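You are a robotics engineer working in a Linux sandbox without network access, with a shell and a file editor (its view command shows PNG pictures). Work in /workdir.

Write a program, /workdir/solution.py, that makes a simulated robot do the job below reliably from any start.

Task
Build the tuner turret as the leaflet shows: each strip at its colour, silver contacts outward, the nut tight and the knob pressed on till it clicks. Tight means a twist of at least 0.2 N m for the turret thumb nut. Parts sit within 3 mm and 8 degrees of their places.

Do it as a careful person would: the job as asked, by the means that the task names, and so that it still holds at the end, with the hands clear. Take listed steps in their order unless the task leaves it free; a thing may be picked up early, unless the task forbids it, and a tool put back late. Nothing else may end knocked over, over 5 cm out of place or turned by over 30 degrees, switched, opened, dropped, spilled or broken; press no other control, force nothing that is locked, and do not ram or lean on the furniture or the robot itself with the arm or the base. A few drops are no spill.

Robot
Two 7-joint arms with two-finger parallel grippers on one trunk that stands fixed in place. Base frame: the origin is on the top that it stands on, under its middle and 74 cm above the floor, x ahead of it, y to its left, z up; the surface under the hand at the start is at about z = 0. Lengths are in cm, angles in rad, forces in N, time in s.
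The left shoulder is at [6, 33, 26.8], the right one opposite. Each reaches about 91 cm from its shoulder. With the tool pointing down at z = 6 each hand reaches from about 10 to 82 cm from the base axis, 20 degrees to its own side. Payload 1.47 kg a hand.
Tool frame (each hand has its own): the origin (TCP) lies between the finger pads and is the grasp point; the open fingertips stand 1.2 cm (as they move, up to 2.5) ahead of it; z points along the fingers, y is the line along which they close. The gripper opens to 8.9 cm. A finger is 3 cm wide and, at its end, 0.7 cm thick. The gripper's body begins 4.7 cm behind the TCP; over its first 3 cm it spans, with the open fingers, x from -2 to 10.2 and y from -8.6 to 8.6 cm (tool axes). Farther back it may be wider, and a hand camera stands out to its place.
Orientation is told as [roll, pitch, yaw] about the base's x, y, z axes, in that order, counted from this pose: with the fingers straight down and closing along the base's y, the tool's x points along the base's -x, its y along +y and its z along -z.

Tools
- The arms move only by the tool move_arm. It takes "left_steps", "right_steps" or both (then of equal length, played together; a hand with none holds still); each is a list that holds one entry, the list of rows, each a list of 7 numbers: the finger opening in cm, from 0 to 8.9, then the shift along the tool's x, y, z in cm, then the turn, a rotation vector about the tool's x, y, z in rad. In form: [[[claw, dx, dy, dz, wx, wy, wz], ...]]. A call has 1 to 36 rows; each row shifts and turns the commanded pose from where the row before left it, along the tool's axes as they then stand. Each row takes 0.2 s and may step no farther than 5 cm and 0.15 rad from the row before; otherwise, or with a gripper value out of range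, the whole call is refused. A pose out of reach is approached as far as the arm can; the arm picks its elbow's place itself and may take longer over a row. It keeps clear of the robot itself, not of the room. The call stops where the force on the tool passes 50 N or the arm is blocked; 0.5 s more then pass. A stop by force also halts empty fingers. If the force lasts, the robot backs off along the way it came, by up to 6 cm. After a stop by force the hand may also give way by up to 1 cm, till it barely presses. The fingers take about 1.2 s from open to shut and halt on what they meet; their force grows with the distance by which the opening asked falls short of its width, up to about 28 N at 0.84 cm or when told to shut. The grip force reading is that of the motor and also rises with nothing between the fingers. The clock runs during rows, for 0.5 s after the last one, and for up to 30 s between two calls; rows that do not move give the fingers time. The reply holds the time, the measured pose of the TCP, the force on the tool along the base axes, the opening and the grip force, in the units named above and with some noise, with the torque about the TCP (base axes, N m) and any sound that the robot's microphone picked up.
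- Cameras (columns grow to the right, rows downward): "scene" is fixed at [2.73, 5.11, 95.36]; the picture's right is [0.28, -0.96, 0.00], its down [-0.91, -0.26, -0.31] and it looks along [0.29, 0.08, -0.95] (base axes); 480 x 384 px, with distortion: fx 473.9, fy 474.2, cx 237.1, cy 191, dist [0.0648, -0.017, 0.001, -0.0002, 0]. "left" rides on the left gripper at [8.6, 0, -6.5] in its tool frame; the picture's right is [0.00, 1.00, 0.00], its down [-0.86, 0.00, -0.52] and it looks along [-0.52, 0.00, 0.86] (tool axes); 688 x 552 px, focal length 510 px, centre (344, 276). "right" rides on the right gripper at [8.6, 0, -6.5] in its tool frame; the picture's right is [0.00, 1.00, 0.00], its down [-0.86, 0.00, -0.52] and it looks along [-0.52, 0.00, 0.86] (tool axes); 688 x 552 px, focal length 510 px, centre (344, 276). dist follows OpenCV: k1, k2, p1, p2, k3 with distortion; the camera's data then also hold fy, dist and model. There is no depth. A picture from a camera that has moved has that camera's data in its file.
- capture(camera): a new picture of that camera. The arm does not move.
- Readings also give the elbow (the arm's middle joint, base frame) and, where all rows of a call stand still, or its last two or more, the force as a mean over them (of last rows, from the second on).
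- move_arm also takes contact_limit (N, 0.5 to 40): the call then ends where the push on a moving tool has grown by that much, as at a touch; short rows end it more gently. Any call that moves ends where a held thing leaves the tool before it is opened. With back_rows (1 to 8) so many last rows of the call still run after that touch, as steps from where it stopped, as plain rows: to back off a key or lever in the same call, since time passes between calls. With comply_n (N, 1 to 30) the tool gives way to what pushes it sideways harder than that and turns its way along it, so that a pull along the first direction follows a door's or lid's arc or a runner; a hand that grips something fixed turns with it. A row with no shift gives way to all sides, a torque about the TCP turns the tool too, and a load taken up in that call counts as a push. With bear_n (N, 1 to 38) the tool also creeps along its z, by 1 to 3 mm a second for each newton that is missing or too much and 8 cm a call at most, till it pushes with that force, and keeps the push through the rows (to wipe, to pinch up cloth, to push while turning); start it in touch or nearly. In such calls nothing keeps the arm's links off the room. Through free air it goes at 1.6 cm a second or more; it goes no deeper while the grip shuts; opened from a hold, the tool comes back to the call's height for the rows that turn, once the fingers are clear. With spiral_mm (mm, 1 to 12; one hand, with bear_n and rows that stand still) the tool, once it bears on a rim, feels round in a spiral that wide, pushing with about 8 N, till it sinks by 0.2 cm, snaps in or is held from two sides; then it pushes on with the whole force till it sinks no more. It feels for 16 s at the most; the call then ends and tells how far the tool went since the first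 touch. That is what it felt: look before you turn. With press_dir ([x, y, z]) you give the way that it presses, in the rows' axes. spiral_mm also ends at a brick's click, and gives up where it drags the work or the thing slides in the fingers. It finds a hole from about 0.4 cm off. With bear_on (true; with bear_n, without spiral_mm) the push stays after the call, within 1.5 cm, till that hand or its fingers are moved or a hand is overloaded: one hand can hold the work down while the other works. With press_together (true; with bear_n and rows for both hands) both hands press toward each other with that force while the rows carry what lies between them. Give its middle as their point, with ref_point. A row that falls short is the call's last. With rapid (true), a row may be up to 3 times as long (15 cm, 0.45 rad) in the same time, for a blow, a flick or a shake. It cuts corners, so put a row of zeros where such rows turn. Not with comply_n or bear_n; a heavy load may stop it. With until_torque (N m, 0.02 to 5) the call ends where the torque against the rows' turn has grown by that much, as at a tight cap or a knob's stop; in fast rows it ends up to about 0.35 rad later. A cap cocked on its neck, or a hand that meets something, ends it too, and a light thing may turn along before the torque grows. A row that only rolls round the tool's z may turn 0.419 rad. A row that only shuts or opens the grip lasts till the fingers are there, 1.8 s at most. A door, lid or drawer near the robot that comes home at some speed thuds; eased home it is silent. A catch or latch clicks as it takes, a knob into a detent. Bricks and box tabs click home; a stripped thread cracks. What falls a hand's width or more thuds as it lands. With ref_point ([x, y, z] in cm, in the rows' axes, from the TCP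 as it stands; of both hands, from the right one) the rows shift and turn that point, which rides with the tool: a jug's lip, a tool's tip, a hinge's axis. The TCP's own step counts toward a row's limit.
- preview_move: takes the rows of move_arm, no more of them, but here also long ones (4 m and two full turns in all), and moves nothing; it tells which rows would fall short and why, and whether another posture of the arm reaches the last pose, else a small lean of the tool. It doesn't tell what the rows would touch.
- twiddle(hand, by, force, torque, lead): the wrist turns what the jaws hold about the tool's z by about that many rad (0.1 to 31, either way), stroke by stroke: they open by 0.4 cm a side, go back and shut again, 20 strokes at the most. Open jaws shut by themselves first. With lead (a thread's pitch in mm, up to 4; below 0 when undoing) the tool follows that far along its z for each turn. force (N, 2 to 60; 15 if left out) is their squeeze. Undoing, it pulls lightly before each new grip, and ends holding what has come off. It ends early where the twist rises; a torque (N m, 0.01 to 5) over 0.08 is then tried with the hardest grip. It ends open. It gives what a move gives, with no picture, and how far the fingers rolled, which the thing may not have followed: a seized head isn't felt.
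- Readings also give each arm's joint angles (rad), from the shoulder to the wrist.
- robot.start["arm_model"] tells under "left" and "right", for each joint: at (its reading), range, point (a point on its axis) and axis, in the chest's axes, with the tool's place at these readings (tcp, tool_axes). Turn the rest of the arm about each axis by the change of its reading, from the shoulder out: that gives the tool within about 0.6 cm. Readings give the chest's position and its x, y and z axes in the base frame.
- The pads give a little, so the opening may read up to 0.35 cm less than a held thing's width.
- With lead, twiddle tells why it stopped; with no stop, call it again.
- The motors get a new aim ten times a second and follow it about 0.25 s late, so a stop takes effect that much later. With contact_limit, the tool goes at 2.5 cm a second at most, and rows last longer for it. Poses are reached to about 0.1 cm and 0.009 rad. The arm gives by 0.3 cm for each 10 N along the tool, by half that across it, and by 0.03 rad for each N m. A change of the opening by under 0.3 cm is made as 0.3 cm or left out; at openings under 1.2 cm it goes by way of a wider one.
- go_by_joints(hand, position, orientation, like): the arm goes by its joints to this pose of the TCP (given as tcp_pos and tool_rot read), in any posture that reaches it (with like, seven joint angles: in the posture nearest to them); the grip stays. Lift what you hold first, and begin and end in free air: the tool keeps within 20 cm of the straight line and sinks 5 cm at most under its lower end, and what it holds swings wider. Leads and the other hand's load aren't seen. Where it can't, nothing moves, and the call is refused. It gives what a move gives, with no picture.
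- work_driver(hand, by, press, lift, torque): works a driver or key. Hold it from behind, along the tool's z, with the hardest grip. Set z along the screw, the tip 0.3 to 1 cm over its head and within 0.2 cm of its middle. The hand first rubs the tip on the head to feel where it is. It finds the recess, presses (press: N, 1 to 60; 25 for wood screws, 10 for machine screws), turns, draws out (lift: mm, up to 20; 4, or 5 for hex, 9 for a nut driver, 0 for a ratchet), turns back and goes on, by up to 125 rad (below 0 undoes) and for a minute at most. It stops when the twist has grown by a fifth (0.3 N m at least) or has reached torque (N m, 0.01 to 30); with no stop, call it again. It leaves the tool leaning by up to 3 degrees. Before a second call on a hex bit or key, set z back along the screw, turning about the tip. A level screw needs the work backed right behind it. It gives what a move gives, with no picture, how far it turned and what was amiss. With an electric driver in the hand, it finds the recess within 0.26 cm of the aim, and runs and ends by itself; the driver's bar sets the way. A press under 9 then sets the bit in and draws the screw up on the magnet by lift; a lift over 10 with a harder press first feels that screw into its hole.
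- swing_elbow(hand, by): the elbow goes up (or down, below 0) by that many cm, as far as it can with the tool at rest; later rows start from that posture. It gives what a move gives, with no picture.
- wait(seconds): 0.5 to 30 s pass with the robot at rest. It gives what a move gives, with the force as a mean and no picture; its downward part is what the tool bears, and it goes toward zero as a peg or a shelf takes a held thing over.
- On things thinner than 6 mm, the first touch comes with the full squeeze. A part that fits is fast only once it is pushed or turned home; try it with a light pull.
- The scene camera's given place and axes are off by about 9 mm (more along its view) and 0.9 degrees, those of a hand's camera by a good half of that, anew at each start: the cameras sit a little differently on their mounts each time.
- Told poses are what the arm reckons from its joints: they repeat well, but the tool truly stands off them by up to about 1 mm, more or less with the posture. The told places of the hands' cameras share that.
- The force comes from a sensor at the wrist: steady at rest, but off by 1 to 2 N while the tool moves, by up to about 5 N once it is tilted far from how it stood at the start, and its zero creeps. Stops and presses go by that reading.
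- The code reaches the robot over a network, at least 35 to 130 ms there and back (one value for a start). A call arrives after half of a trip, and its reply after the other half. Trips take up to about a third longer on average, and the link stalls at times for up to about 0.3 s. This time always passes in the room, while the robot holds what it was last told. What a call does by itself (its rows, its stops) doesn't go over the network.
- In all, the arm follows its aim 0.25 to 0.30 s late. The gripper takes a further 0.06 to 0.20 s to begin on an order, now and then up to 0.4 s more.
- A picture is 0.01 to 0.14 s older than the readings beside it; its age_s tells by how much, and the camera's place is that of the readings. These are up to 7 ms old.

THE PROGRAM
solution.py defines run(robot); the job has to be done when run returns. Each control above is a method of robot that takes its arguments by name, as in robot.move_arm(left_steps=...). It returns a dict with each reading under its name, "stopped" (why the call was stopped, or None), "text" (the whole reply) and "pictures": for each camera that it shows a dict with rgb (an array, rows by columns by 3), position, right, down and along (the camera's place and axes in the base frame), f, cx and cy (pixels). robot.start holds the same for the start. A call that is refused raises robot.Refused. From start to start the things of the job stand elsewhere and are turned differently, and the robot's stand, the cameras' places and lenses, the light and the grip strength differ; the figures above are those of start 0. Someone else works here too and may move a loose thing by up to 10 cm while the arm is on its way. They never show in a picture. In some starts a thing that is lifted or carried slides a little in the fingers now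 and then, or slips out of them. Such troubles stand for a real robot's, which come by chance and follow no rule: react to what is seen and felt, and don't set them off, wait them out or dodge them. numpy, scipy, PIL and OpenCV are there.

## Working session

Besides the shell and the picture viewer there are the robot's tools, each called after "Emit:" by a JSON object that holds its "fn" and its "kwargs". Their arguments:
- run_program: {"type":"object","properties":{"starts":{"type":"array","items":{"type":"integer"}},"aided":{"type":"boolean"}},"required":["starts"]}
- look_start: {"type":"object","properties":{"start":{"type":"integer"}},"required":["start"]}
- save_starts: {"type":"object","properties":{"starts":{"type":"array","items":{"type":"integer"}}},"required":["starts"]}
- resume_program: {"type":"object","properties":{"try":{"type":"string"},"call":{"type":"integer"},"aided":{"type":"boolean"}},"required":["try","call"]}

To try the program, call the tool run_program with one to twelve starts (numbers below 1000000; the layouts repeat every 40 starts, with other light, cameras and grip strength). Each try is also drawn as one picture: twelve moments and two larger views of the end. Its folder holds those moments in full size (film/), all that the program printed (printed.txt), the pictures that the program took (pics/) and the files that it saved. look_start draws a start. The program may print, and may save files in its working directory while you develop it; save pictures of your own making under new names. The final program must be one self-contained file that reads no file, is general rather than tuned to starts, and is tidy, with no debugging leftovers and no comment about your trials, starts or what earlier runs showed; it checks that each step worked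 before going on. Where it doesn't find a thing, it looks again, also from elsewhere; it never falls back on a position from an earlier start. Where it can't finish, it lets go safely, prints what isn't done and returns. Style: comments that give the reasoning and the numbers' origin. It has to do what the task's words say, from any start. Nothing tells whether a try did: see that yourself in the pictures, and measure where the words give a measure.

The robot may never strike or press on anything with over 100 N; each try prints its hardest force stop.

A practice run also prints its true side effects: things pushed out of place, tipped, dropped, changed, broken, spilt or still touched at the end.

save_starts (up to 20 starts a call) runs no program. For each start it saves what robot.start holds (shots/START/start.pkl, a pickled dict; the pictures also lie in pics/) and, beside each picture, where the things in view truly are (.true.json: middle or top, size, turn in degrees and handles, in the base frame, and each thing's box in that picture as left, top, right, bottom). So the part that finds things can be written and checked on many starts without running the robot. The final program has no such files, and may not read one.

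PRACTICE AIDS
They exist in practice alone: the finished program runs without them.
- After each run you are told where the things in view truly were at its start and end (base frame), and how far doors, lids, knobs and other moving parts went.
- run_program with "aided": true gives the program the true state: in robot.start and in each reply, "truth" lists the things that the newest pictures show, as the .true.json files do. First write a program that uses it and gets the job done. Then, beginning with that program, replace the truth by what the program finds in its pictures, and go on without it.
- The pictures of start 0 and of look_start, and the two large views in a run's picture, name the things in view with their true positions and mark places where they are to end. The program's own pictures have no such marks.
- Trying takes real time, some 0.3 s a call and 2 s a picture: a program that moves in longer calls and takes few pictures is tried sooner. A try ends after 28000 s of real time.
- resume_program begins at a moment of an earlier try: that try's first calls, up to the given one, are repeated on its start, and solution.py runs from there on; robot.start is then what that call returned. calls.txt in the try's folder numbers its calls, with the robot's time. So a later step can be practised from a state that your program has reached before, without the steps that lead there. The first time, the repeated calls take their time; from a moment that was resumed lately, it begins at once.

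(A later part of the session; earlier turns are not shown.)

```bash
cd /workdir && cat src/d_view.py; cat dev/S.py
```

```text
# ---------------------------------------------------------------------------------------------
# Pictures from the hand cameras.
# ---------------------------------------------------------------------------------------------

CAMERA_PLACE = np.array([8.6, 0.0, -6.5])
CAMERA_TILT = np.arcsin(0.517)              # the camera looks this far in from the tool's z
CAMERA_AXES = turn(1, -CAMERA_TILT) @ turn(2, PI / 2)


BENCH = np.array([85.0, 100.0, 84.0])       # the bench's green, to which all pictures are balanced


class Camera:
    """What has been learnt about one hand camera."""

    def __init__(self):
        self.mount = np.zeros(6)    # how far it sits off its told mounting: shift (tool axes), turn (its own)
        self.gain = np.ones(3)      # takes out its brightness and colour cast

    def balance(self, image):
        red, green, blue = image[::4, ::4].reshape(-1, 3).T + 3
        greenish = (np.abs(np.log(green * green / (red * blue)) - 0.36) < 0.12) & (green > np.maximum(red, 30))
        if greenish.mean() > 0.08:
            self.gain = BENCH / np.median(image[::4, ::4].reshape(-1, 3)[greenish], 0)
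        return (image * self.gain).astype(np.float32)


class View:
    """One picture and the tool pose it was taken from. A better calibration improves it later on."""

    def __init__(self, picture, tool_place, lens, opening):
        self.image = lens.balance(cv2.GaussianBlur(picture["rgb"].astype(np.float32), (0, 0), 0.7))
        self.size = np.array(self.image.shape[1::-1])
        self.focal, self.centre = picture["f"], np.array([picture["cx"], picture["cy"]]) - 0.5
        told = Rotation.from_matrix(np.array([picture["right"], picture["down"], picture["along"]]).T)
        self.tool_place, self.tool_axes = np.array(tool_place, float), told.as_matrix() @ CAMERA_AXES.T
        self.lens, self.opening = lens, opening

    @cached_property
    def tint(self):
        """log(green / red) and log(green / blue) of each pixel, which shadows leave as they are."""
        logs = np.log(cv2.GaussianBlur(self.image, (0, 0), 0.6) + 3)
        return logs[..., 1:2] - logs[..., ::2]

    @cached_property
    def bench(self):
        """1 where the bare bench shows, else 0."""
        off = self.tint - np.log(BENCH[1] / BENCH[::2]) + 0.006
        return ((np.abs(off.sum(-1)) < 0.13) & (np.abs(off[..., 0] - off[..., 1]) < 0.13)
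                & (self.image[..., 1] > 28) & (self.image[..., 1] < 190)).astype(np.float32)

    @cached_property
    def fingers(self):
        """1 where the hand's own fingers fill the picture."""
        mask = np.zeros(self.image.shape[:2], np.uint8)
        w, tip = self.opening / 2, np.interp(self.opening, [3, 6, 7.5, 8.9], [2.5, 2.15, 1.8, 1.2])
        # Half the width, outer side, rear and front of the pad, of its backing and of the knuckle.
        for half, outer, rear, front in ((1.55, 0.8, -5.6, 0.1), (0.9, 1.55, -6.0, -0.8), (1.6, 2.6, -7.0, -4.3)):
            for side in (1, -1):
                box = np.array([(x, side * (w + y), tip + z) for x in (-half, half)
                                for y in (-0.03, outer) for z in (rear, front)])
                corners = self.pixels(self.tool_place + box @ self.tool_axes.T)
                cv2.fillConvexPoly(mask, cv2.convexHull(np.round(corners).astype(np.int32)), 1)
        # Before the calibration the fingers may show 30 pixels off.
        return cv2.dilate(mask, np.ones((5, 5) if self.lens.mount.any() else (61, 61), np.uint8))

    def camera(self):
        return (self.tool_place + self.tool_axes @ (CAMERA_PLACE + self.lens.mount[:3]),
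                self.tool_axes @ CAMERA_AXES @ rotation(self.lens.mount[3:]))

    def pixels(self, points):
        place, axes = self.camera()
        local = (points - place) @ axes
        return self.centre + self.focal * local[..., :2] / np.maximum(local[..., 2:], 0.1)

    def points(self, pixels, z):
        """Where the rays through these pixels meet the level z."""
        place, axes = self.camera()
        flat = (np.asarray(pixels, float) - self.centre) / self.focal
        rays = np.concatenate([flat, np.ones(flat.shape[:-1] + (1,))], -1) @ axes.T
        return place + rays * (z - place[2]) / np.minimum(rays[..., 2:], -1e-3)

    def sample(self, pixels, image=None):
        image = self.image if image is None else image
        flat = np.asarray(pixels, np.float32).reshape(-1, 2)
        padded = np.resize(flat, (len(flat) // 1000 + 1, 1000, 2))      # remap wants short sides
        values = cv2.remap(image, padded, None, cv2.INTER_LINEAR, borderMode=cv2.BORDER_REPLICATE)
        return values.reshape((-1,) + image.shape[2:])[:len(flat)].reshape(pixels.shape[:-1] + image.shape[2:])

    def shows(self, pixels):
        """Which of these pixels lie in the picture and beside the fingers."""
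        return ((pixels > 3) & (pixels < self.size - 4)).all(-1) & (self.sample(pixels, self.fingers) == 0)

    def edges(self, pixels, normals, reach):
        """How far along each normal the likeliest edge lies, how strong it is and whether there is one."""
        steps = np.arange(-reach - 1, reach + 1.01, 0.5)
        across = pixels[:, None] + normals[:, None] * steps[:, None]
        sideways = normals[:, None, ::-1] * [-1, 1]
        profile = sum(self.sample(across + k * sideways) for k in (-1, 0, 1)) / 3
        slope, steps = norm(profile[:, 2:] - profile[:, :-2]), steps[1:-1]
        best = (slope * np.exp(-0.5 * (steps / reach) ** 2))[:, 1:-1].argmax(1) + 1
        before, peak, after = (slope[np.arange(len(best)), best + k] for k in (-1, 0, 1))
        offset = steps[best] + 0.25 * (before - after) / np.minimum(before - 2 * peak + after, -1e-6)
        return offset, peak, (peak >= before) & (peak >= after) & (peak > 4)


def edge_pixels(view, points, tangents):
    pixels = view.pixels(points)
    along = view.pixels(points + 0.01 * tangents) - pixels
    return pixels, along[..., ::-1] * [1, -1] / (norm(along)[..., None] + 1e-12)


def fit(views, model, guess, reaches=(6, 4, 2.5, 2), doubt=None):
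    """Adjusts a model's numbers till its edges lie on those in the pictures.

    model(numbers, view) gives edge points, their tangents and which of them nothing hides; `doubt`
    is how far each number may be from its guess. Returns the numbers and the share of the edge
    points in sight that were met to within a pixel."""
    guess = numbers = np.array(guess, float)
    for reach in reaches:
        marks, in_sight = [], 0
        for view in views:
            points, tangents, free = model(numbers, view)
            pixels, normals = edge_pixels(view, points, tangents)
            offset, _, found = view.edges(pixels, normals, reach)
            free = free & view.shows(pixels)
            in_sight += free.sum()
            use = free & found
            marks.append((use, normals[use], (pixels + normals * offset[:, None])[use]))
        if sum(use.sum() for use, _, _ in marks) < 12:
            return numbers, 0.0

        def misses(trial):
            return np.concatenate([((view.pixels(model(trial, view)[0][use]) - marked) * normals).sum(1)
                                   for view, (use, normals, marked) in zip(views, marks)])

        def residuals(trial):
            miss, scale = misses(trial), max(0.4, reach / 5)
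            soft = np.sign(miss) * scale * np.sqrt(np.log1p((miss / scale) ** 2))   # stray edges count little
            return soft if doubt is None else np.r_[soft, (trial - guess) / doubt]

        numbers = least_squares(residuals, numbers, x_scale="jac", max_nfev=8).x
    return numbers, (np.abs(misses(numbers)) < 1.0).sum() / in_sight


def sweep(view, points, tangents, shifts):
    """For each shift of these edge points, how well they lie on edges in the picture (0 to 1)."""
    pixels, normals = edge_pixels(view, points + shifts[:, None], tangents)
    slope = norm(view.sample(pixels + normals) - view.sample(pixels - normals))
    shown = view.shows(pixels)
    return (shown * slope / (slope + 15)).sum(1) / np.maximum(shown.sum(1), 0.4 * len(points))


def grid(reach, step):
    """Shifts along the bench that fill a square."""
    ticks = np.arange(-round(reach / step), round(reach / step) + 1) * step
    return np.stack(np.broadcast_arrays(ticks[:, None], ticks[None], 0.0), -1)


def circle(radius, z, count, x=0.0):
    angles = np.arange(count) * 2 * PI / count
    out = np.c_[np.cos(angles), np.sin(angles), np.zeros(count)]
    return radius * out + [x, 0, z], np.cross(UP, out)


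def line(start, end, count):
    start, end = np.array(start, float), np.array(end, float)
    share = (np.arange(count) + 1.0)[:, None] / (count + 1)
    return start + share * (end - start), np.tile((end - start) / norm(end - start), (count, 1))


def rectangle(x, y, z, half_x, half_y, count):
    corners = [(x + a * half_x, y + b * half_y, z) for a, b in ((-1, -1), (1, -1), (1, 1), (-1, 1))]
    return joined(*(line(corners[k - 1], corners[k], count) for k in range(4)))


def joined(*outlines):
    return tuple(np.vstack(arrays) for arrays in zip(*outlines))


def placed(outline, place, R):
    return outline[0] @ R.T + place, outline[1] @ R.T


def hidden(points, eye, centre, cylinders):
    """Which points upright cylinders (radius, low, high) about `centre` hide from the eye."""
    ray = eye - points
    nearest = ((centre[:2] - points[..., :2]) * ray[..., :2]).sum(-1) / (norm(ray[..., :2]) ** 2 + 1e-9)
    result = np.zeros(points.shape[:-1], bool)
    for radius, low, high in cylinders:
        enter, leave = (np.clip((centre[2] + z - points[..., 2]) / ray[..., 2], 0, 1) for z in (low, high))
        closest = points[..., :2] + np.clip(nearest, enter, leave)[..., None] * ray[..., :2]
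        result |= (leave > enter + 1e-4) & (norm(closest - centre[:2]) < radius)
    return result


def look_pose(target, distance, yaw, slant=0.0, spin=0.0):
    """The tool pose in which the camera looks at `target`, `slant` off the vertical toward `yaw`.

    `spin` turns the hand about the line of sight."""
    R = tool_axes(yaw, CAMERA_TILT - slant) @ rotation(spin * CAMERA_AXES[:, 2])
    return target - R @ (distance * CAMERA_AXES[:, 2] + CAMERA_PLACE), R


def find_wall(view):
    """The y at which the green bench meets the brown wall on its left, or None."""
    red, green = view.image[..., 0], view.image[..., 1]
    bench = cv2.erode((green > 1.06 * red).astype(np.uint8), np.ones((5, 5), np.uint8)) > 0
    wood = cv2.blur((red > 1.2 * green).astype(np.float32), (15, 1)) > 0.9
    rows, columns = np.nonzero(bench[:, :-16] & ~bench[:, 1:-15] & wood[:, 16:])
    y = view.points(np.c_[columns + 2.5, rows], 0.0)[:, 1]
    y = y[(y > SHOULDER["left"][1] + 8) & (y < 120)]
    if len(y) < 60:
        return None
    support = (np.abs(y[:, None] - y[None]) < 1.0).sum(1)
    return float(np.median(y[np.abs(y - y[support.argmax()]) < 1.0])) if support.max() >= 60 else None
import glob as _g, pickle, sys
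for _f in sorted(_g.glob('/workdir/src/*.py')): exec(compile(open(_f).read(),_f,'exec'))
np.set_printoptions(precision=2,suppress=True,linewidth=200)
def log(*a): pass
def start(s): return pickle.load(open(f'/workdir/shots/{s}/start.pkl','rb'))
def keep(*a): pass
def load(f,lens=None,own=True):
    f=sorted(_g.glob(f))[0]; d=pickle.load(open(f[:-4]+'.pkl','rb')); d['pic']['rgb']=cv2.imread(f[:-4]+'.png')[:,:,::-1]
    if lens is None:
        lens=Camera(); lens.gain=d['gain']
        if own: lens.mount=d['mount']
    v=View(d['pic'],d['tcp'],lens,d['opening']); v.truth={t['name']:t for t in d['truth'] or []}; v.hand=d['hand']; v.file=f; v.q=d['q']; v.hold=d.get('hold'); return v
def show(v,gam=0.8): return np.ascontiguousarray((255*np.clip(v.image[:,:,::-1]/230,0,1)**gam).astype(np.uint8))
def sheet(ims,cols,name='/workdir/viz/t.png',sc=1):
    ims=[cv2.resize(i,None,fx=sc,fy=sc,interpolation=cv2.INTER_AREA if sc<1 else cv2.INTER_CUBIC) for i in ims]
    H=max(i.shape[0] for i in ims); W=max(i.shape[1] for i in ims)
    ims=[cv2.copyMakeBorder(i,0,H-i.shape[0],0,W-i.shape[1],0) for i in ims]
    while len(ims)%cols: ims.append(ims[0]*0)
    cv2.imwrite(name,np.vstack([np.hstack(ims[i:i+cols]) for i in range(0,len(ims),cols)]))
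def old(f,lens):
    f=sorted(_g.glob(f))[0]; d=pickle.load(open(f,'rb')); v=View(d,d['tcp'],lens,d['open']); v.file=f; return v
def overlay(v,X,free=None,box=None,sc=3,gam=0.7,col=(0,255,0)):
    px=v.pixels(X); ok=v.shows(px)&(True if free is None else free); px=px[ok]
    if box is None:
        c=(px.min(0)+px.max(0))/2; h=(px.max(0)-px.min(0)).max()/2+12; box=(c[0],c[1],h)
    if sc>20: sc=sc/(2*box[2])
    n=int(round(2*box[2]*sc)); M=np.array([[sc,0,n/2-sc*box[0]],[0,sc,n/2-sc*box[1]]])
    im=cv2.warpAffine(show(v,gam),M,(n,n),flags=cv2.INTER_CUBIC)
    for p in px@M[:,:2].T+M[:,2]: cv2.circle(im,tuple(np.round(p*8).astype(int)),8,col,-1,cv2.LINE_AA,3)
    return im
def layout(s):
    L=pickle.load(open('/workdir/dev/layouts.pkl','rb'))[s%40]
    L['drum']=np.array([22. if L['drum'][0]<24.5 else 27.,round((L['wall']-48.7)/5)*5+3,PI]); return L
class Fake:
    class Refused(Exception): pass
    def __init__(s,k): s.start=start(k)
def tag(*a): pass
def compare(*a): pass
GRID={c:(x,y) for x,row in zip((-5,0,5),(('purple','pink','green','brown'),('black','yellow','white','red'),('orange','grey','teal','blue'))) for y,c in zip((-6,-2,2,6),row)}
def offline(s):
    L=layout(s); job=Job(Fake(s%40)); rig=job.rig; rig.wall=L['wall']; job.drum=L['drum']; T=L['T']
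    rig.solids=dict(n=Solid(job.drum[:2]+[40,-100],LEAFLET_TOP,half=(46,50)),spindle=Solid(job.drum,SPINDLE_TOP,radius=0.3,gap=0.0),drum=Solid(job.drum,9.7,radius=4.5))
    rig.claw={'left':3,'right':3}
    for hand in HANDS:
        st=rig.stops([hand],{k:[(at_height(job.drum,21.5)+2*heading(yaw),tool_axes(yaw))] for k,yaw in enumerate(YAWS)},6.0)
        if len({s.choice for s in st if s.cost<AWKWARD})>=4: job.drums[hand]=job.drum
    t=T['yellow channel strip']; yaw=np.radians(t['yaw']-90); c=np.array(t['centre'])-turn(2,yaw)@[*GRID['yellow'],3.4]; job.block=np.r_[c[:2],yaw]
    rig.solids['block']=Solid(c,HEAD_TOP,half=BLOCK_HALF,yaw=yaw)
    for th in job.strips:
        th.place=c+turn(2,yaw)@[*GRID[STRIPS[th.slot]],0]; th.yaw=yaw
        t=T.get(STRIPS[th.slot]+' channel strip'); assert t is None or norm(th.place[:2]-t['centre'][:2])<0.4,(th.name,th.place,t)
    for th in PARTS:
        t=[t for n,t in T.items() if th.name.split()[-1] in n]; th.place=at_height(t[0]['centre'],0) if t else None
    return job
```

```bash
cd /workdir && cat src/e_find.py; cat /tmp/hd0.py /tmp/reach.py /tmp/rt.py
```

```text
# ---------------------------------------------------------------------------------------------
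# The things of the job and how they are found. Sizes were measured in close pictures.
# ---------------------------------------------------------------------------------------------

# Channels 2 to 13, as they follow each other clockwise round the drum.
COLOURS = {"red": (190, 45, 45), "orange": (225, 120, 35), "yellow": (225, 195, 45), "green": (45, 140, 65),
           "blue": (40, 85, 190), "purple": (115, 55, 165), "grey": (135, 140, 145), "white": (230, 230, 225),
           "brown": (105, 65, 40), "black": (30, 30, 32), "pink": (230, 130, 175), "teal": (35, 160, 160)}
STRIPS = list(COLOURS)
SLOT_ANGLES = -np.arange(12) * PI / 6       # from the red slot, whose direction is the drum's yaw
DOTS, PATCHES = (2.2, 7.88), (5.6, 1.35)    # radius and height of the drum's two rings of colours
DRUM_TOP, SPINDLE_TOP = 7.85, 16.2
DRUM_BODY = [(4.55, 1.5, 7.6), (0.75, 7.9, 9.7), (0.48, 7.9, 16.3)]
_SECTOR = joined(circle(0.41, DOTS[1], 12, DOTS[0]), rectangle(PATCHES[0], 0, PATCHES[1], 0.805, 1.005, 3),
                 rectangle(3.51, 0, DRUM_TOP, 0.44, 0.64, 2))
DRUM_EDGES = joined(*(placed(_SECTOR, 0, R) for R in turn(2, SLOT_ANGLES)))

# The part of the bench that the arms can work on, as a map with squares of MAP_STEP.
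MAP_STEP = 0.2
MAP = grid(64, MAP_STEP)[90:485] + [30, 18, 0]


def hue(rgb):
    """Two numbers for a colour's hue and strength; glare, which adds white, hardly turns them."""
    rgb = np.asarray(rgb, np.float32)
    red, green, blue = rgb[..., 0], rgb[..., 1], rgb[..., 2]
    return np.stack([red - green, 0.58 * (red + green) - 1.15 * blue], -1) / (rgb.mean(-1, keepdims=True) + 40)


def ring_scores(view, area, ring, yaws):
    """How well a ring of the twelve colours fits at each yaw and each square of a map."""
    radius, z = ring
    pixels = view.pixels(area + z * UP)
    seen = cv2.blur(hue(view.sample(pixels)) * view.shows(pixels)[..., None], (3, 3))
    power = (seen ** 2).sum(-1)
    wanted = hue(list(COLOURS.values()))
    wanted = (wanted - wanted.mean(0)) / np.linalg.norm(wanted - wanted.mean(0))
    step, scores = area[1, 0, 0] - area[0, 0, 0], []
    for yaw in yaws:
        match, total = 0, 0.1
        for colour, angle in zip(wanted, yaw + SLOT_ANGLES):
            shift = tuple(-np.round(radius * heading(angle)[:2] / step).astype(int))
            match, total = match + np.roll(seen @ colour, shift, (0, 1)), total + np.roll(power, shift, (0, 1))
        scores.append(np.maximum(match / np.sqrt(total), 0))
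    return np.array(scores, np.float32)


def find_drum(views):
    """The drum's rough place and yaw, or None. Both rings have to agree: the leaflet shows one, too."""
    yaws, total = np.arange(36) * PI / 18, 0
    for view in views:
        dots, patches = (np.array([cv2.dilate(s, np.ones((7, 7))) for s in ring_scores(view, MAP, ring, yaws)])
                         for ring in (DOTS, PATCHES))
        total = total + (dots * patches) ** 2
    total = np.array([cv2.blur(s, (7, 7)) for s in total])
    k, i, j = np.unravel_index(total.argmax(), total.shape)
    log("drum score", total.max())
    return np.r_[MAP[i, j, :2], yaws[k]] if total.max() > 0.12 else None


def drum_model(drum, view, cover=()):
    centre = at_height(drum, 0)
    points, tangents = placed(DRUM_EDGES, centre, turn(2, drum[2]))
    return points, tangents, ~hidden(points, view.camera()[0], centre, DRUM_BODY + list(cover))


def calibrate(views, drum):
    """Finds how a hand's camera sits, and the drum's exact pose, from views all round the drum."""
    lens, doubt = views[0].lens, np.array([2, 2, 0.2, 0.5, 0.5, 0.5, 0.01, 0.01, 0.01])
    area, sightings = grid(9, 0.1) + at_height(drum, 0), []
    for view in views:
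        for ring in (DOTS, PATCHES):
            scores = cv2.GaussianBlur(ring_scores(view, area, ring, [drum[2]])[0], (0, 0), 2)[65:-65, 65:-65]
            if scores.max() > 0.55:
                peak = scores > scores.max() - 0.05
                sightings.append((view, ring[1], view.pixels(area[65:-65, 65:-65][peak].mean(0) + ring[1] * UP)))

    def centre_misses(numbers):
        lens.mount = numbers[3:]
        misses = [(view.pixels(at_height(numbers, z)) - pixel) / 2 for view, z, pixel in sightings]
        return np.concatenate(misses + [(numbers - np.r_[drum, np.zeros(6)]) / doubt])

    def model(numbers, view):
        lens.mount = numbers[3:]
        return drum_model(numbers, view)

    numbers = least_squares(centre_misses, np.r_[drum, np.zeros(6)], loss="soft_l1").x
    log("coarse calibration", len(sightings), numbers)
    # The centres say little of the yaw; the edges do, once it is within about two degrees.
    numbers[2] = max(drum[2] + np.arange(-8, 9) * 0.02, key=lambda yaw: sum(
        sweep(view, *model(np.r_[numbers[:2], yaw, numbers[3:]], view)[:2], np.zeros((1, 3)))[0] for view in views))
    numbers, support = fit(views, model, numbers, (8, 6, 4, 2.5, 2), doubt)
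    lens.mount = numbers[3:]
    log("calibration", numbers.round(3).tolist(), support)
    return numbers[:3], support


def sight_drum(view, drum):
    """The drum's x and y as this one view shows them; they differ from `drum` by the arm's own error."""
    points, tangents, free = drum_model(drum, view)
    shifts = grid(0.25, 0.05).reshape(-1, 3)
    guess = drum[:2] + shifts[sweep(view, points[free], tangents[free], shifts).argmax(), :2]
    place, support = fit([view], lambda xy, v: drum_model(np.r_[xy, drum[2]], v), guess, (2.5, 2))
    log("drum seen", (place - drum[:2]).round(3), round(support, 2))
    return place if support > 0.25 else drum[:2]


def bench_map(views):
    """Which squares of the map some view shows as bare bench, and which as paper."""
    bare = paper = False
    for view in views:
        pixels = view.pixels(MAP)
        shown, colour = view.shows(pixels), view.sample(pixels)
        bare = bare | (shown & (view.sample(pixels, view.bench) > 0.5))
        paper = paper | (shown & (colour.min(-1) > 75) & (norm(hue(colour)) < 0.2))
    bare = cv2.medianBlur(bare.astype(np.uint8), 3) > 0
    return bare, paper & ~bare


def map_values(image, points):
    index = np.round((points[..., :2] - MAP[0, 0, :2]) / MAP_STEP).astype(int)
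    return image[np.clip(index[..., 0], 0, image.shape[0] - 1), np.clip(index[..., 1], 0, image.shape[1] - 1)]


LEAFLET_TOP = 30.0          # they are 26.5 cm tall


def find_leaflets(bare, paper):
    """The leaflets that stand at the back of the bench, as solids, from their bottom edges."""
    paper, found = paper.copy(), []
    depth, along = np.arange(33, 62, 0.4), np.arange(-70, 70, 0.5)
    for _ in range(2):
        best = 0, None, None
        for yaw in np.arange(-0.6, 0.61, 0.02):
            R = turn(2, yaw)
            edge = np.stack(np.broadcast_arrays(depth[:, None], along[None], 0.0), -1) @ R.T + [0, 10, 0]
            hits = (map_values(bare, edge - 0.5 * R[:, 0]) & map_values(paper, edge + 0.5 * R[:, 0])
                    & ~map_values(bare, edge + 7 * R[:, 0]) & (edge[..., 0] > 32))
            k = hits.sum(1).argmax()
            if hits[k].sum() > best[0]:
                best = hits[k].sum(), yaw, edge[k], hits[k]
        if best[0] < (24 if not found else 8):
            break
        _, yaw, edge, hits = best
        # It may go on wherever the bench behind that line wasn't seen to be bare.
        piece = np.cumsum(map_values(bare, edge + 1.5 * heading(yaw)))
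        ends = edge[piece == np.bincount(piece[hits]).argmax()][[0, -1]]
        solid = Solid(ends.mean(0) + 15 * heading(yaw), LEAFLET_TOP, half=(15, norm(ends[1] - ends[0]) / 2 + 1), yaw=yaw,
                      lean=0.42, gap=1.0)
        if solid.half[1] >= 12:
            found.append(solid)
        paper &= solid.distance(MAP) > 2
    return found


# The strips stand in a block, 3 by 4. In their own frame x points to the contacts and z up.
BLOCK_TOP, BLOCK_HALF, HEAD_TOP = 3.0, (7.0, 7.8), 7.3
SOCKETS = np.array([(x, y, 0.0) for x in (-5, 0, 5) for y in (-6, -2, 2, 6)])


def find_block(views, wall):
    """The block's rough place and yaw (either way round), or None: the one wooden thing on the bench."""
    best = None
    for view in views:
        pixels = view.pixels(MAP + BLOCK_TOP * UP)
        tint, light = view.sample(pixels, view.tint), view.sample(pixels)[..., 1]
        wood = view.shows(pixels) & (tint[..., 0] < -0.14) & (tint[..., 1] > 0.12) & (light > 30) & (MAP[..., 1] < wall - 2)
        wood = cv2.morphologyEx(wood.astype(np.uint8), cv2.MORPH_OPEN, np.ones((3, 3)))
        wood = cv2.morphologyEx(wood, cv2.MORPH_CLOSE, np.ones((7, 7)))
        for contour in cv2.findContours(wood, cv2.RETR_EXTERNAL, cv2.CHAIN_APPROX_SIMPLE)[0]:
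            (j, i), sides, angle = cv2.minAreaRect(contour)
            short, long = np.sort(sides) * MAP_STEP
            filled = cv2.contourArea(contour) * MAP_STEP ** 2 / (short * long + 1e-6)
            misfit = abs(short - 2 * BLOCK_HALF[0]) + abs(long - 2 * BLOCK_HALF[1])
            if filled > 0.8 and misfit < 4 and (best is None or misfit < best[0]):
                best = misfit, view, MAP[0, 0] + np.array([i, j, 0]) * MAP_STEP, -np.radians(angle)
    if best is None:
        return None
    _, view, centre, yaw = best
    return align_block(view, np.r_[centre[:2], yaw], (0, PI / 2))


def block_edges(filled):
    heads = [rectangle(x, y, HEAD_TOP, 0.57, 0.57, 3) for x, y, _ in SOCKETS[filled]]
    return joined(rectangle(0, 0, BLOCK_TOP, *BLOCK_HALF, 14), *heads)


def align_block(view, block, turns=(0,), filled=slice(None)):
    """The pose near `block` at which the block's rim and the strips' heads best meet the picture's edges."""
    edges, best = block_edges(filled), (0, block)
    for reach, step, yaws in ((1.5, 0.15, np.add.outer(turns, np.arange(-3, 4) * 0.02).ravel()),
                              (0.16, 0.04, np.arange(-3, 4) * 0.005)):
        start, shifts, best = best[1], grid(reach, step).reshape(-1, 3), (0, best[1])
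        for yaw in yaws:
            scores = sweep(view, *placed(edges, at_height(start, 0), turn(2, start[2] + yaw)), shifts)
            if scores.max() > best[0]:
                best = scores.max(), start + shifts[scores.argmax()] + [0, 0, yaw]
    log("block score", best[0])
    return best[1]


def head_colours(view, block):
    """The colours of the twelve heads' tops, read round the printed numbers, in even light."""
    R, centre = turn(2, block[2]), at_height(block, 0)
    rim = (SOCKETS[:, None] + rectangle(0, 0, HEAD_TOP, 0.45, 0.45, 7)[0]) @ R.T + centre
    wood = (SOCKETS[:, None] + rectangle(0, 0, BLOCK_TOP, 1.6, 1.5, 7)[0]) @ R.T + centre
    light = np.median(view.sample(view.pixels(wood))[..., 1], 1)
    return np.median(view.sample(view.pixels(rim)), 1) * 100 / np.sqrt(light * np.median(light))[:, None]


def copper(view, block):
    """How much redder than their heads the strips' shafts are on the side that this view shows."""
    R, centre = turn(2, block[2]), at_height(block, 0)
    side = np.sign((view.camera()[0] - centre) @ R[:, 0])
    shafts, heads = ((SOCKETS[:, None] + line((side * x, 0, low), (side * x, 0, high), 12)[0]) @ R.T + centre
                     for x, low, high in ((0.2, 3.2, 4.4), (0.6, 6.3, 7.1)))
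    red = [hue(view.sample(view.pixels(points)).mean(1)).sum(-1) for points in (shafts, heads)]
    return side, np.maximum(red[0] - red[1], 0).mean()


def read_block(views, block):
    """From views of its front or back: the block's yaw toward the contacts, and the socket of each colour."""
    # The back of a strip shows its copper coil, with a redness of about 0.5; the front has about 0.1.
    if sum(side * (redness - 0.3) for side, redness in (copper(view, block) for view in views)) > 0:
        block = block + [0, 0, PI]
    wanted, costs = np.array(list(COLOURS.values()), float), 0
    for view in views:
        seen = head_colours(view, block)
        lightness = np.log(wanted.mean(1) + 30)[:, None] - np.log(seen.mean(1) + 30)
        costs = costs + norm(hue(wanted)[:, None] - hue(seen)) ** 2 + 0.5 * (lightness - lightness.mean()) ** 2
    log("block", block, [np.round(copper(view, block), 2) for view in views], linear_sum_assignment(costs)[1])
    return block, linear_sum_assignment(costs)[1]


class Thing:
    """Something to be fitted. Its place is the middle of its underside."""

    def __init__(self, name, height, radius, width, tips, seat):
        self.name, self.height, self.radius = name, height, radius
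        self.width = width      # across it where the fingers take it
        self.tips = tips        # height of the fingertips over its underside
        self.seat = seat        # height of its underside in the finished turret
        self.place, self.yaw = None, 0.0
        self.misses = []        # where it was looked for in vain


class Strip(Thing):
    def __init__(self, slot):
        super().__init__(STRIPS[slot] + " strip", 6.8, 0.6, 1.2, 5.75, 2.8)
        self.slot = slot


class Part(Thing):
    """A round part: upright cylinders (radius, low, high), and the circles (radius, z) seen from above."""

    def __init__(self, name, body, bore, circles, width, tips, seat):
        super().__init__(name, body[-1][2], body[0][0], width, tips, seat)
        self.body, self.bore, self.circles = body, bore, circles
        self.view = None        # the picture in which it was found


PLATE = Part("retaining plate", [(3.0, 0, 0.2), (1.1, 0.2, 1.4)], 0.43, [(3.0, 0.2), (1.1, 1.4), (0.48, 1.4)], 2.15, 0.45, 9.7)
STAR = Part("detent star", [(2.0, 0, 0.25), (1.0, 0.25, 1.2)], 0.43, [(1.0, 1.2), (0.47, 1.2)], 1.85, 0.45, 11.0)
COLLAR = Part("nylon collar", [(0.8, 0, 1.0)], 0.43, [(0.8, 1.0), (0.44, 1.0)], 1.55, 0.25, 12.2)
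NUT = Part("thumb nut", [(1.28, 0.3, 1.3)], 0.4, [(1.27, 1.3), (0.44, 1.3)], 2.6, 0.5, 13.2)
KNOB = Part("knob", [(1.9, 0, 0.2), (1.42, 0.2, 2.0)], 0.0, [(1.9, 0.1), (1.12, 2.0)], 2.9, 0.7, 14.8)
PARTS = [PLATE, STAR, COLLAR, NUT, KNOB]


def toothiness(view, place):
    """How strongly the outline round this place on the bench has the star's twelve teeth."""
    points = np.array([circle(radius, 0.15, 144)[0] for radius in (1.92, 2.0, 2.08)]) + place
    return abs(np.fft.rfft(view.sample(view.pixels(points), view.bench).mean(0))[12]) / 72


def match_part(view, part, place):
    """Slides the part's outline over the bench near `place`: the best score (up to 1) and where."""
    step, centre = 0.07, at_height(place, 0)
    near, eye = grid(part.radius + 1.2, step) + centre, view.camera()[0]
    slack = 0.22 if part is STAR else 0.06 + norm(eye - centre) / view.focal / 2
    inner, outer, around = (hidden(near, eye, centre, [(r + more, low, high) for r, low, high in part.body])
                            for more in (-slack, slack, slack + 0.45))
    inner &= ~hidden(near, eye, centre, [(part.bore + 0.1, 0, part.height)]) if part.radius > 1 and part.bore else True
    rim = inner & ~hidden(near, eye, centre, [(r - slack - 0.3, low, high) for r, low, high in part.body])
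    pixels = view.pixels(grid(part.radius + 1.9, step) + centre)
    bench = np.where(view.shows(pixels), view.sample(pixels, view.bench), 0.5).astype(np.float32)
    in_rim, in_core, beside = (cv2.matchTemplate(bench, np.float32(mask / max(mask.sum(), 1)), cv2.TM_CCORR)
                               for mask in (rim, inner, around & ~outer))
    scores = beside - in_rim - 2 * in_core * (part is not COLLAR)
    peak = np.argwhere(scores > scores.max() - 0.015).mean(0)
    place = centre[:2] + (peak - (np.array(scores.shape) - 1) / 2) * step
    score, toothed = scores.max(), toothiness(view, at_height(place, 0))
    if part is STAR:
        score -= 2 * max(0, 0.3 - toothed)
    if part is KNOB:
        score -= 2 * max(0, toothed - 0.12)
    return score, place


def spot_part(view, part):
    """All that looks like this part in a view, as (score, place)."""
    pixels = view.pixels(MAP + 0.5 * UP)
    bench = np.where(view.shows(pixels), view.sample(pixels, view.bench), 0.5).astype(np.float32)
    radius = norm(grid(part.radius + 1.2, MAP_STEP))
    inside = (radius > part.bore) & (radius < part.radius)
    around = (radius > part.radius + 0.4) & (radius < part.radius + 1.2)
    scores = cv2.filter2D(bench, -1, around / around.sum() - inside / inside.sum())
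    peaks = (scores > 0.42) & (scores == cv2.dilate(scores, np.ones((11, 11))))
    return [match_part(view, part, place) for place in MAP[peaks]]


def clutter(view, part, yaw):
    """The share of the ground under the fingers that isn't bare when they take a part at this yaw."""
    ground = grid(2.4, 0.3).reshape(-1, 3)
    ground = ground[np.abs(ground[:, 0]) < 1.9]
    ground[:, 1] += np.sign(ground[:, 1]) * part.width / 2
    ground = ground @ turn(2, yaw).T + part.place
    pixels = view.pixels(ground)
    itself = hidden(ground, view.camera()[0], part.place, [(r + 0.5, low, high) for r, low, high in part.body])
    return np.mean(view.shows(pixels) & ~itself & (view.sample(pixels, view.bench) < 0.5))


def part_model(part, place, R, view):
    """The part's circles with its underside at `place` and its axes at R."""
    points, tangents = joined(*(circle(radius, z, 40) for radius, z in part.circles))
    free = ~hidden(points + 0.12 * UP, (view.camera()[0] - place) @ R, np.zeros(3), part.body)
    return (*placed((points, tangents), place, R), free)


def star_edges():
    out, along = circle(1.0, 0.0, 144)
    wave = np.arange(144)[:, None] * PI / 6
    radius, slope = 2.055 + 0.165 * np.cos(wave), -12 * 0.165 * np.sin(wave)
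    return radius * out + 0.25 * UP, (radius * along + slope * out) / np.hypot(radius, slope)


def fit_star(view, near):
    """The star's x and y and the yaw of one tooth, and how well they are borne out. Only its edges
    count, for it shines brighter or darker than what is under it as the light falls."""
    edges, shifts, yaws = star_edges(), grid(0.2, 0.05).reshape(-1, 3), np.arange(20) * PI / 120
    scores = np.array([sweep(view, *placed(edges, near, turn(2, yaw)), shifts) for yaw in yaws])
    k, j = np.unravel_index(scores.argmax(), scores.shape)
    return fit([view], lambda pose, _: (*placed(edges, at_height(pose, near[2]), turn(2, pose[2])), True),
               np.r_[(near + shifts[j])[:2], yaws[k]], (3, 2))


def fit_part(view, part, near):
    """Fits an upright part's edges at the height of `near`: its x and y, and how well they are borne out."""
    if part is STAR:
        pose, support = fit_star(view, near)
        return pose[:2], support
    return fit([view], lambda xy, v: part_model(part, at_height(xy, near[2]), np.eye(3), v), near[:2], (4, 2.5, 2))


def find_part(view, part, near):
    """A close look at a part on the bench: its place, or None if it isn't within 0.7 cm of `near`."""
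    score, place = match_part(view, part, near)
    exact, support = fit_part(view, part, at_height(place, 0))
    log("part", part.name, exact, round(score, 2), round(support, 2))
    return at_height(exact if support > 0.3 else place, 0) if score > 0.55 else None


HEAD_EDGES = rectangle(0, 0, 6.65, 0.57, 0.57, 8)       # the top of a strip's head, where its chamfer ends


def find_head(view, near, yaw):
    """The place of an upright strip within 0.5 cm of `near`, or None."""
    shifts = grid(0.5, 0.05).reshape(-1, 3)
    scores = sweep(view, *placed(HEAD_EDGES, near, turn(2, yaw)), shifts)
    pose, support = fit([view], lambda p, _: (*placed(HEAD_EDGES, at_height(p, near[2]), turn(2, p[2])), True),
                        np.r_[(near + shifts[scores.argmax()])[:2], yaw], (2.5, 2), np.array([1, 1, 0.02]))
    log("head", pose - np.r_[near[:2], yaw], round(scores.max(), 2), round(support, 2))
    return pose[:2] if scores.max() > 0.25 and support > 0.3 else None


def head_lift(view, seat, yaw):
    """How far above its seat a strip stands in its slot."""
    shifts = (np.arange(-0.3, 2.5, 0.05)[:, None, None, None] * UP + grid(0.05, 0.05)).reshape(-1, 3)
    return shifts[sweep(view, *placed(HEAD_EDGES, seat, turn(2, yaw)), shifts).argmax(), 2]
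exec(open('dev/S.py').read())
import re
D=[]
for r in sorted(_g.glob('runs/02[136]_*')):
    L=open(r+'/log.txt').read()
    for m in re.finditer(r'take (\w+) strip \w+ \(np.float64\(([^)]*)\), ([^)]*)\) \[([^\]]*)\]\n.*\npicture (\S+)',L):
        v=load(f'{r}/{m[5]}.png'); t=v.truth.get(m[1]+' channel strip')
        if t is None: continue
        near=np.array(m[4].split(),float); p=v.pixels(near+6*UP); x,y=np.round(p).astype(int)
        D.append((v.file,m[1],near,np.radians(t['yaw']-90),np.array(t['centre'][:2])))
pickle.dump(D,open('/tmp/heads.pkl','wb')); print(len(D))
E=np.array([d[4]-d[2][:2] for d in D]); print(np.percentile(norm(E),[50,90,99,100]))
ims=[]
for d in D[5:300:23]:
    v=load(d[0]); m=v.pixels(at_height(d[4],6.3)); p=at_height(d[4],0.5); R=turn(2,d[3])
    X=np.vstack([placed(rectangle(0,0,z,0.6,0.6,2),p,R)[0] for z in (6.8,5.8)])
    ims.append(overlay(v,X,box=(m[0],m[1],40),sc=270))
sheet(ims,6)
exec(open('dev/S.py').read())
import time
def clutter(*a): return 0
for s in map(int,sys.argv[2:]):
    t=time.time(); job=offline(s); rig=job.rig; out=[]
    def best(gen):
        st=[]
        for tier in gen:
            st+=tier
            if st and min(x.cost for x in st)<AWKWARD: break
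        return min(st,key=lambda x:x.cost) if st else None
    for th in (job.strips if "S" in sys.argv[1] else [])+PARTS:
        if th.place is None: out.append('?'); continue
        b=best(job.grasps(th,job.drums,*job.seats(th)))
        if b is None and th in PARTS:
            b=best(job.grasps(th,HANDS,np.array([30,5,0.]),YAWS)); out.append('RELAY'+str(th.place[:2]))
        out.append('NONE' if b is None else f"{b.hand[0]}{b.choice[1]*10:+.0f}"+('' if b.cost<AWKWARD else f'!{b.cost:.0f}'))
    sides=[]
    for side in job.block[2]+np.array([0,PI]):
        b=best(rig.stops(job.drums,{(yaw,spin):[look_pose(at_height(job.block,5)+2*heading(side),30,yaw,CAMERA_TILT,spin)] for yaw in side+np.array([0,.3,-.3]) for spin in spins},8.9,cost=spins[-1]) for spins in ((0.0,),(-0.8,0.8),(-1.6,1.6),(-2.6,2.6)))
        sides.append(b and round(b.cost,1))
    b=best(rig.stops(job.drums,{(yaw,roll):descent(NUT,at_height(job.drum,13.2),yaw,0.) for yaw in YAWS},3.8,k,roll) for k,roll in enumerate((2.4,1.2)))
    print(s,job.drum[:2],''.join(h[0] for h in job.drums),' '.join(out),'blk',*sides,'nut',b and (round(float(b.cost),1),b.choice[1]),f'{time.time()-t:.0f}s',flush=True)
exec(open('dev/S.py').read())
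import re,time
for r in sys.argv[1:]:
    s=int(r.split('start')[1]); job=offline(s); rig=job.rig; last={}; res=[]; T=0
    rig.now=dict(rig.now); rig.now['left_opening']=rig.now['right_opening']=3.0
    prev=None
    for l in open(r+'/log.txt'):
        m=re.match(r'travel (\w+) (\S+) (\S+) \[(.*)\]',l)
        if not m: continue
        h=m[1]; q=np.array(m[4].split(),float)
        if abs(q[0]+q[2])>2.6: continue
        sp=rig.space(h,planning=True); pairs=[]
        if prev and prev[0]==h: pairs=[(prev[1],q)]
        else:
            def park(h,now):
                g=np.r_[PARKING[h][:6],np.clip(now[6],-2.5,2.5)]
                if now[5]<0: g[4:6]=2.6*np.sign(now[4]),-1.3
                return g
            pairs=[(last.get(h,PARKING[h]),q)]
            if prev: 
                last[prev[0]]=park(*prev); t=time.time(); w=rig.space(prev[0],planning=True).route(prev[1],last[prev[0]]); T+=time.time()-t; res.append('P-' if w is None else f'p{len(w)-1}')
        for a,b in pairs:
            t=time.time(); w=sp.route(a,b); T+=time.time()-t; res.append('--' if w is None else str(len(w)-1))
            if w is None: print('   fail',h,a,b,sp.margins([a,b])[:,:7].round(1).tolist())
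        prev=h,q
    print(s,rig.wall,' '.join(res),f'{T:.0f}s',flush=True)
```

```bash
cd /workdir && ls runs | tail -14; for s in 50 57 48 54; do d=$(ls -d runs/026*start$s); echo "## $d"; grep -n -B2 -A1 "^refused" $d/log.txt | cut -c1-330 | head -16; done
```

```text
024_start47
025_start37
026_start46
026_start48
026_start49
026_start50
026_start51
026_start52
026_start53
026_start54
026_start55
026_start57
026_start58
026_start61
## runs/026_start50
700-leg right off 0.05 [19.5  10.82 22.44] 4.5
701-leg right off 0.05 [ 8.25 -5.64 21.1 ] 3.9
702:refused right [-0.33  0.78  2.3   2.5   2.39 -1.07 -1.47] [-0.36  0.86  2.51  2.65  2.65 -1.28 -1.7 ] it found no way there; nothing moved
703-leg right off 0.06 [  6.61 -11.59  20.98] 4.4
704:refused right [-0.29  0.86  2.4   2.58  2.49 -1.2  -1.53] [-0.36  0.86  2.51  2.65  2.65 -1.28 -1.7 ] it found no way there; nothing moved
705-leg right off 0.06 [  6.25 -14.57  21.09] 4.0
706:refused right [-0.27  0.9   2.44  2.63  2.54 -1.27 -1.55] [-0.36  0.86  2.51  2.65  2.65 -1.28 -1.7 ] it found no way there; nothing moved
707-travel right 0.7 0.8 [-0.32  0.89  2.5   2.65  2.64 -1.3  -1.66]
708:refused right [-0.27  0.9   2.44  2.63  2.54 -1.27 -1.55] [-0.32  0.89  2.5   2.65  2.64 -1.3  -1.66] it found no way there; nothing moved
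709:refused right [-0.27  0.9   2.44  2.63  2.54 -1.27 -1.55] [-0.3   0.9   2.47  2.64  2.59 -1.28 -1.61] it found no way there; nothing moved
710:refused right [-0.27  0.9   2.44  2.63  2.54 -1.27 -1.55] [-0.28  0.9   2.46  2.64  2.56 -1.28 -1.58] it found no way there; nothing moved
711-travel right 0.7 0.9 [-0.32  0.89  2.5   2.65  2.64 -1.3  -2.71]
712:refused right [-0.27  0.9   2.44  2.63  2.54 -1.27 -1.55] [-0.3   0.9   2.47  2.64  2.59 -1.28 -2.13] it found no way there; nothing moved
713:refused right [-0.27  0.9   2.44  2.63  2.54 -1.27 -1.55] [-0.28  0.9   2.46  2.64  2.56 -1.28 -1.84] it found no way there; nothing moved
714:refused right [-0.27  0.9   2.44  2.63  2.54 -1.27 -1.55] [-0.28  0.9   2.45  2.63  2.55 -1.27 -1.7 ] it found no way there; nothing moved
715-travel right 0.9 1.0 [-0.28  0.91  2.48  2.66  2.62 -1.32 -1.1 ]
## runs/026_start57
634-leg right off 0.03 [29.81  3.88 23.11] 4.7
635-leg right off 0.01 [19.86 -3.93 21.49] 4.7
636:refused right [-0.59  0.59  2.29  2.49  2.19 -1.03  2.41] [-0.56  0.8   2.47  2.54  2.59 -1.29  2.4 ] it found no way there; nothing moved
637-leg right off 0.0 [15.04 -8.85 21.87] 4.7
638:refused right [-0.57  0.69  2.38  2.52  2.39 -1.16  2.4 ] [-0.56  0.8   2.47  2.54  2.59 -1.29  2.4 ] it found no way there; nothing moved
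639-leg right off 0.01 [ 12.85 -11.49  22.38] 4.7
640:refused right [-0.57  0.75  2.43  2.53  2.48 -1.22  2.4 ] [-0.56  0.8   2.47  2.54  2.59 -1.29  2.4 ] it found no way there; nothing moved
641-travel right 0.1 0.2 [-0.44  0.76  2.4   2.57  2.63 -1.23  2.3 ]
642:refused right [-0.57  0.75  2.43  2.53  2.48 -1.22  2.4 ] [-0.44  0.76  2.4   2.57  2.63 -1.23  2.3 ] it found no way there; nothing moved
643:refused right [-0.57  0.75  2.43  2.53  2.48 -1.22  2.4 ] [-0.51  0.75  2.42  2.55  2.56 -1.23  2.35] it found no way there; nothing moved
644-leg right off 0.0 [ 11.64 -12.19  21.96] 4.7
645:refused right [-0.54  0.75  2.43  2.54  2.52 -1.22  2.38] [-0.51  0.75  2.42  2.55  2.56 -1.23  2.35] it found no way there; nothing moved
646-travel right 0.1 0.2 [-0.44  0.76  2.4   2.57  2.63 -1.23  2.3 ]
647:refused right [-0.54  0.75  2.43  2.54  2.52 -1.22  2.38] [-0.44  0.76  2.4   2.57  2.63 -1.23  2.3 ] it found no way there; nothing moved
648:refused right [-0.54  0.75  2.43  2.54  2.52 -1.22  2.38] [-0.49  0.76  2.41  2.56  2.57 -1.23  2.34] it found no way there; nothing moved
649:refused right [-0.54  0.75  2.43  2.54  2.52 -1.22  2.38] [-0.51  0.76  2.42  2.55  2.55 -1.23  2.36] it found no way there; nothing moved
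## runs/026_start48
694-leg right off 0.02 [22.3  14.07 21.26] 2.9
695-leg right off 0.01 [17.76  6.94 21.78] 4.7
696:refused right [-0.07  0.46  1.82  2.19  2.17 -0.93  0.69] [-0.27  0.78  2.19  2.45  2.5  -1.28  0.73] it found no way there; nothing moved
697-leg right off 0.01 [13.35 -1.76 20.26] 0.2
698:refused right [-0.18  0.62  2.01  2.33  2.33 -1.1   0.7 ] [-0.27  0.78  2.19  2.45  2.5  -1.28  0.73] it found no way there; nothing moved
699-leg right off 0.01 [11.7  -6.24 20.52] 4.1
700:refused right [-0.24  0.69  2.11  2.39  2.42 -1.18  0.71] [-0.27  0.78  2.19  2.45  2.5  -1.28  0.73] it found no way there; nothing moved
701-travel right 0.5 0.6 [-0.27  0.78  2.19  2.45  2.5  -1.28  0.73]
702:refused right [-0.24  0.69  2.11  2.39  2.42 -1.18  0.71] [-0.27  0.78  2.19  2.45  2.5  -1.28  0.73] it found no way there; nothing moved
703:refused right [-0.24  0.69  2.11  2.39  2.42 -1.18  0.71] [-0.26  0.74  2.15  2.42  2.46 -1.23  0.72] it found no way there; nothing moved
704-leg right off 0.01 [11.35 -7.32 20.66] 4.7
705:refused right [-0.25  0.71  2.13  2.4   2.45 -1.2   0.7 ] [-0.26  0.74  2.15  2.42  2.46 -1.23  0.72] it found no way there; nothing moved
706-travel right 0.5 0.6 [-0.26  0.79  2.19  2.45  2.49 -1.29  0.21]
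707:refused right [-0.25  0.71  2.13  2.4   2.45 -1.2   0.7 ] [-0.26  0.79  2.19  2.45  2.49 -1.29  0.21] it found no way there; nothing moved
708:refused right [-0.25  0.71  2.13  2.4   2.45 -1.2   0.7 ] [-0.26  0.75  2.16  2.43  2.47 -1.25  0.46] it found no way there; nothing moved
709-leg right off 0.0 [11.09 -8.18 20.75] 4.7
## runs/026_start54
142-leg left off 1.13 [57.4   6.82 76.19] 0.6
143-travel left 1.8 5.8 [-2.    0.71  2.48  2.45  2.85 -1.43 -2.3 ]
144:refused left [-1.14  0.29  0.44  0.84  1.15  1.32 -2.09] [-1.38  0.3   0.72  1.08  1.56  0.88 -2.14] it found no way there; nothing moved
145-leg left off 0.11 [58.1   1.92 78.2 ] 0.2
--
683-leg right off 0.03 [31.38  7.44 33.55] 4.9
684-leg right off 0.02 [24.95 -2.74 24.7 ] 4.9
685:refused right [-0.3  -0.73  0.77  2.48 -2.1  -0.92  0.48] [-0.49 -0.89  0.83  2.56 -2.51 -1.33  0.46] it found no way there; nothing moved
686-leg right off 0.02 [21.37 -9.82 21.93] 4.9
687:refused right [-0.37 -0.79  0.79  2.52 -2.32 -1.11  0.48] [-0.49 -0.89  0.83  2.56 -2.51 -1.33  0.46] it found no way there; nothing moved
688-leg right off 0.02 [ 19.39 -13.5   21.27] 4.9
689:refused right [-0.41 -0.82  0.8   2.54 -2.43 -1.2   0.49] [-0.49 -0.89  0.83  2.56 -2.51 -1.33  0.46] it found no way there; nothing moved
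690-travel right 0.7 0.8 [-0.46 -0.86  0.82  2.55 -2.53 -1.31  0.5 ]
691:refused right [-0.41 -0.82  0.8   2.54 -2.43 -1.2   0.49] [-0.46 -0.86  0.82  2.55 -2.53 -1.31  0.5 ] it found no way there; nothing moved
692-leg right off 0.01 [ 18.3  -15.31  21.14] 4.4
693:refused right [-0.42 -0.83  0.81  2.55 -2.48 -1.25  0.5 ] [-0.46 -0.86  0.82  2.55 -2.53 -1.31  0.5 ] it found no way there; nothing moved
```

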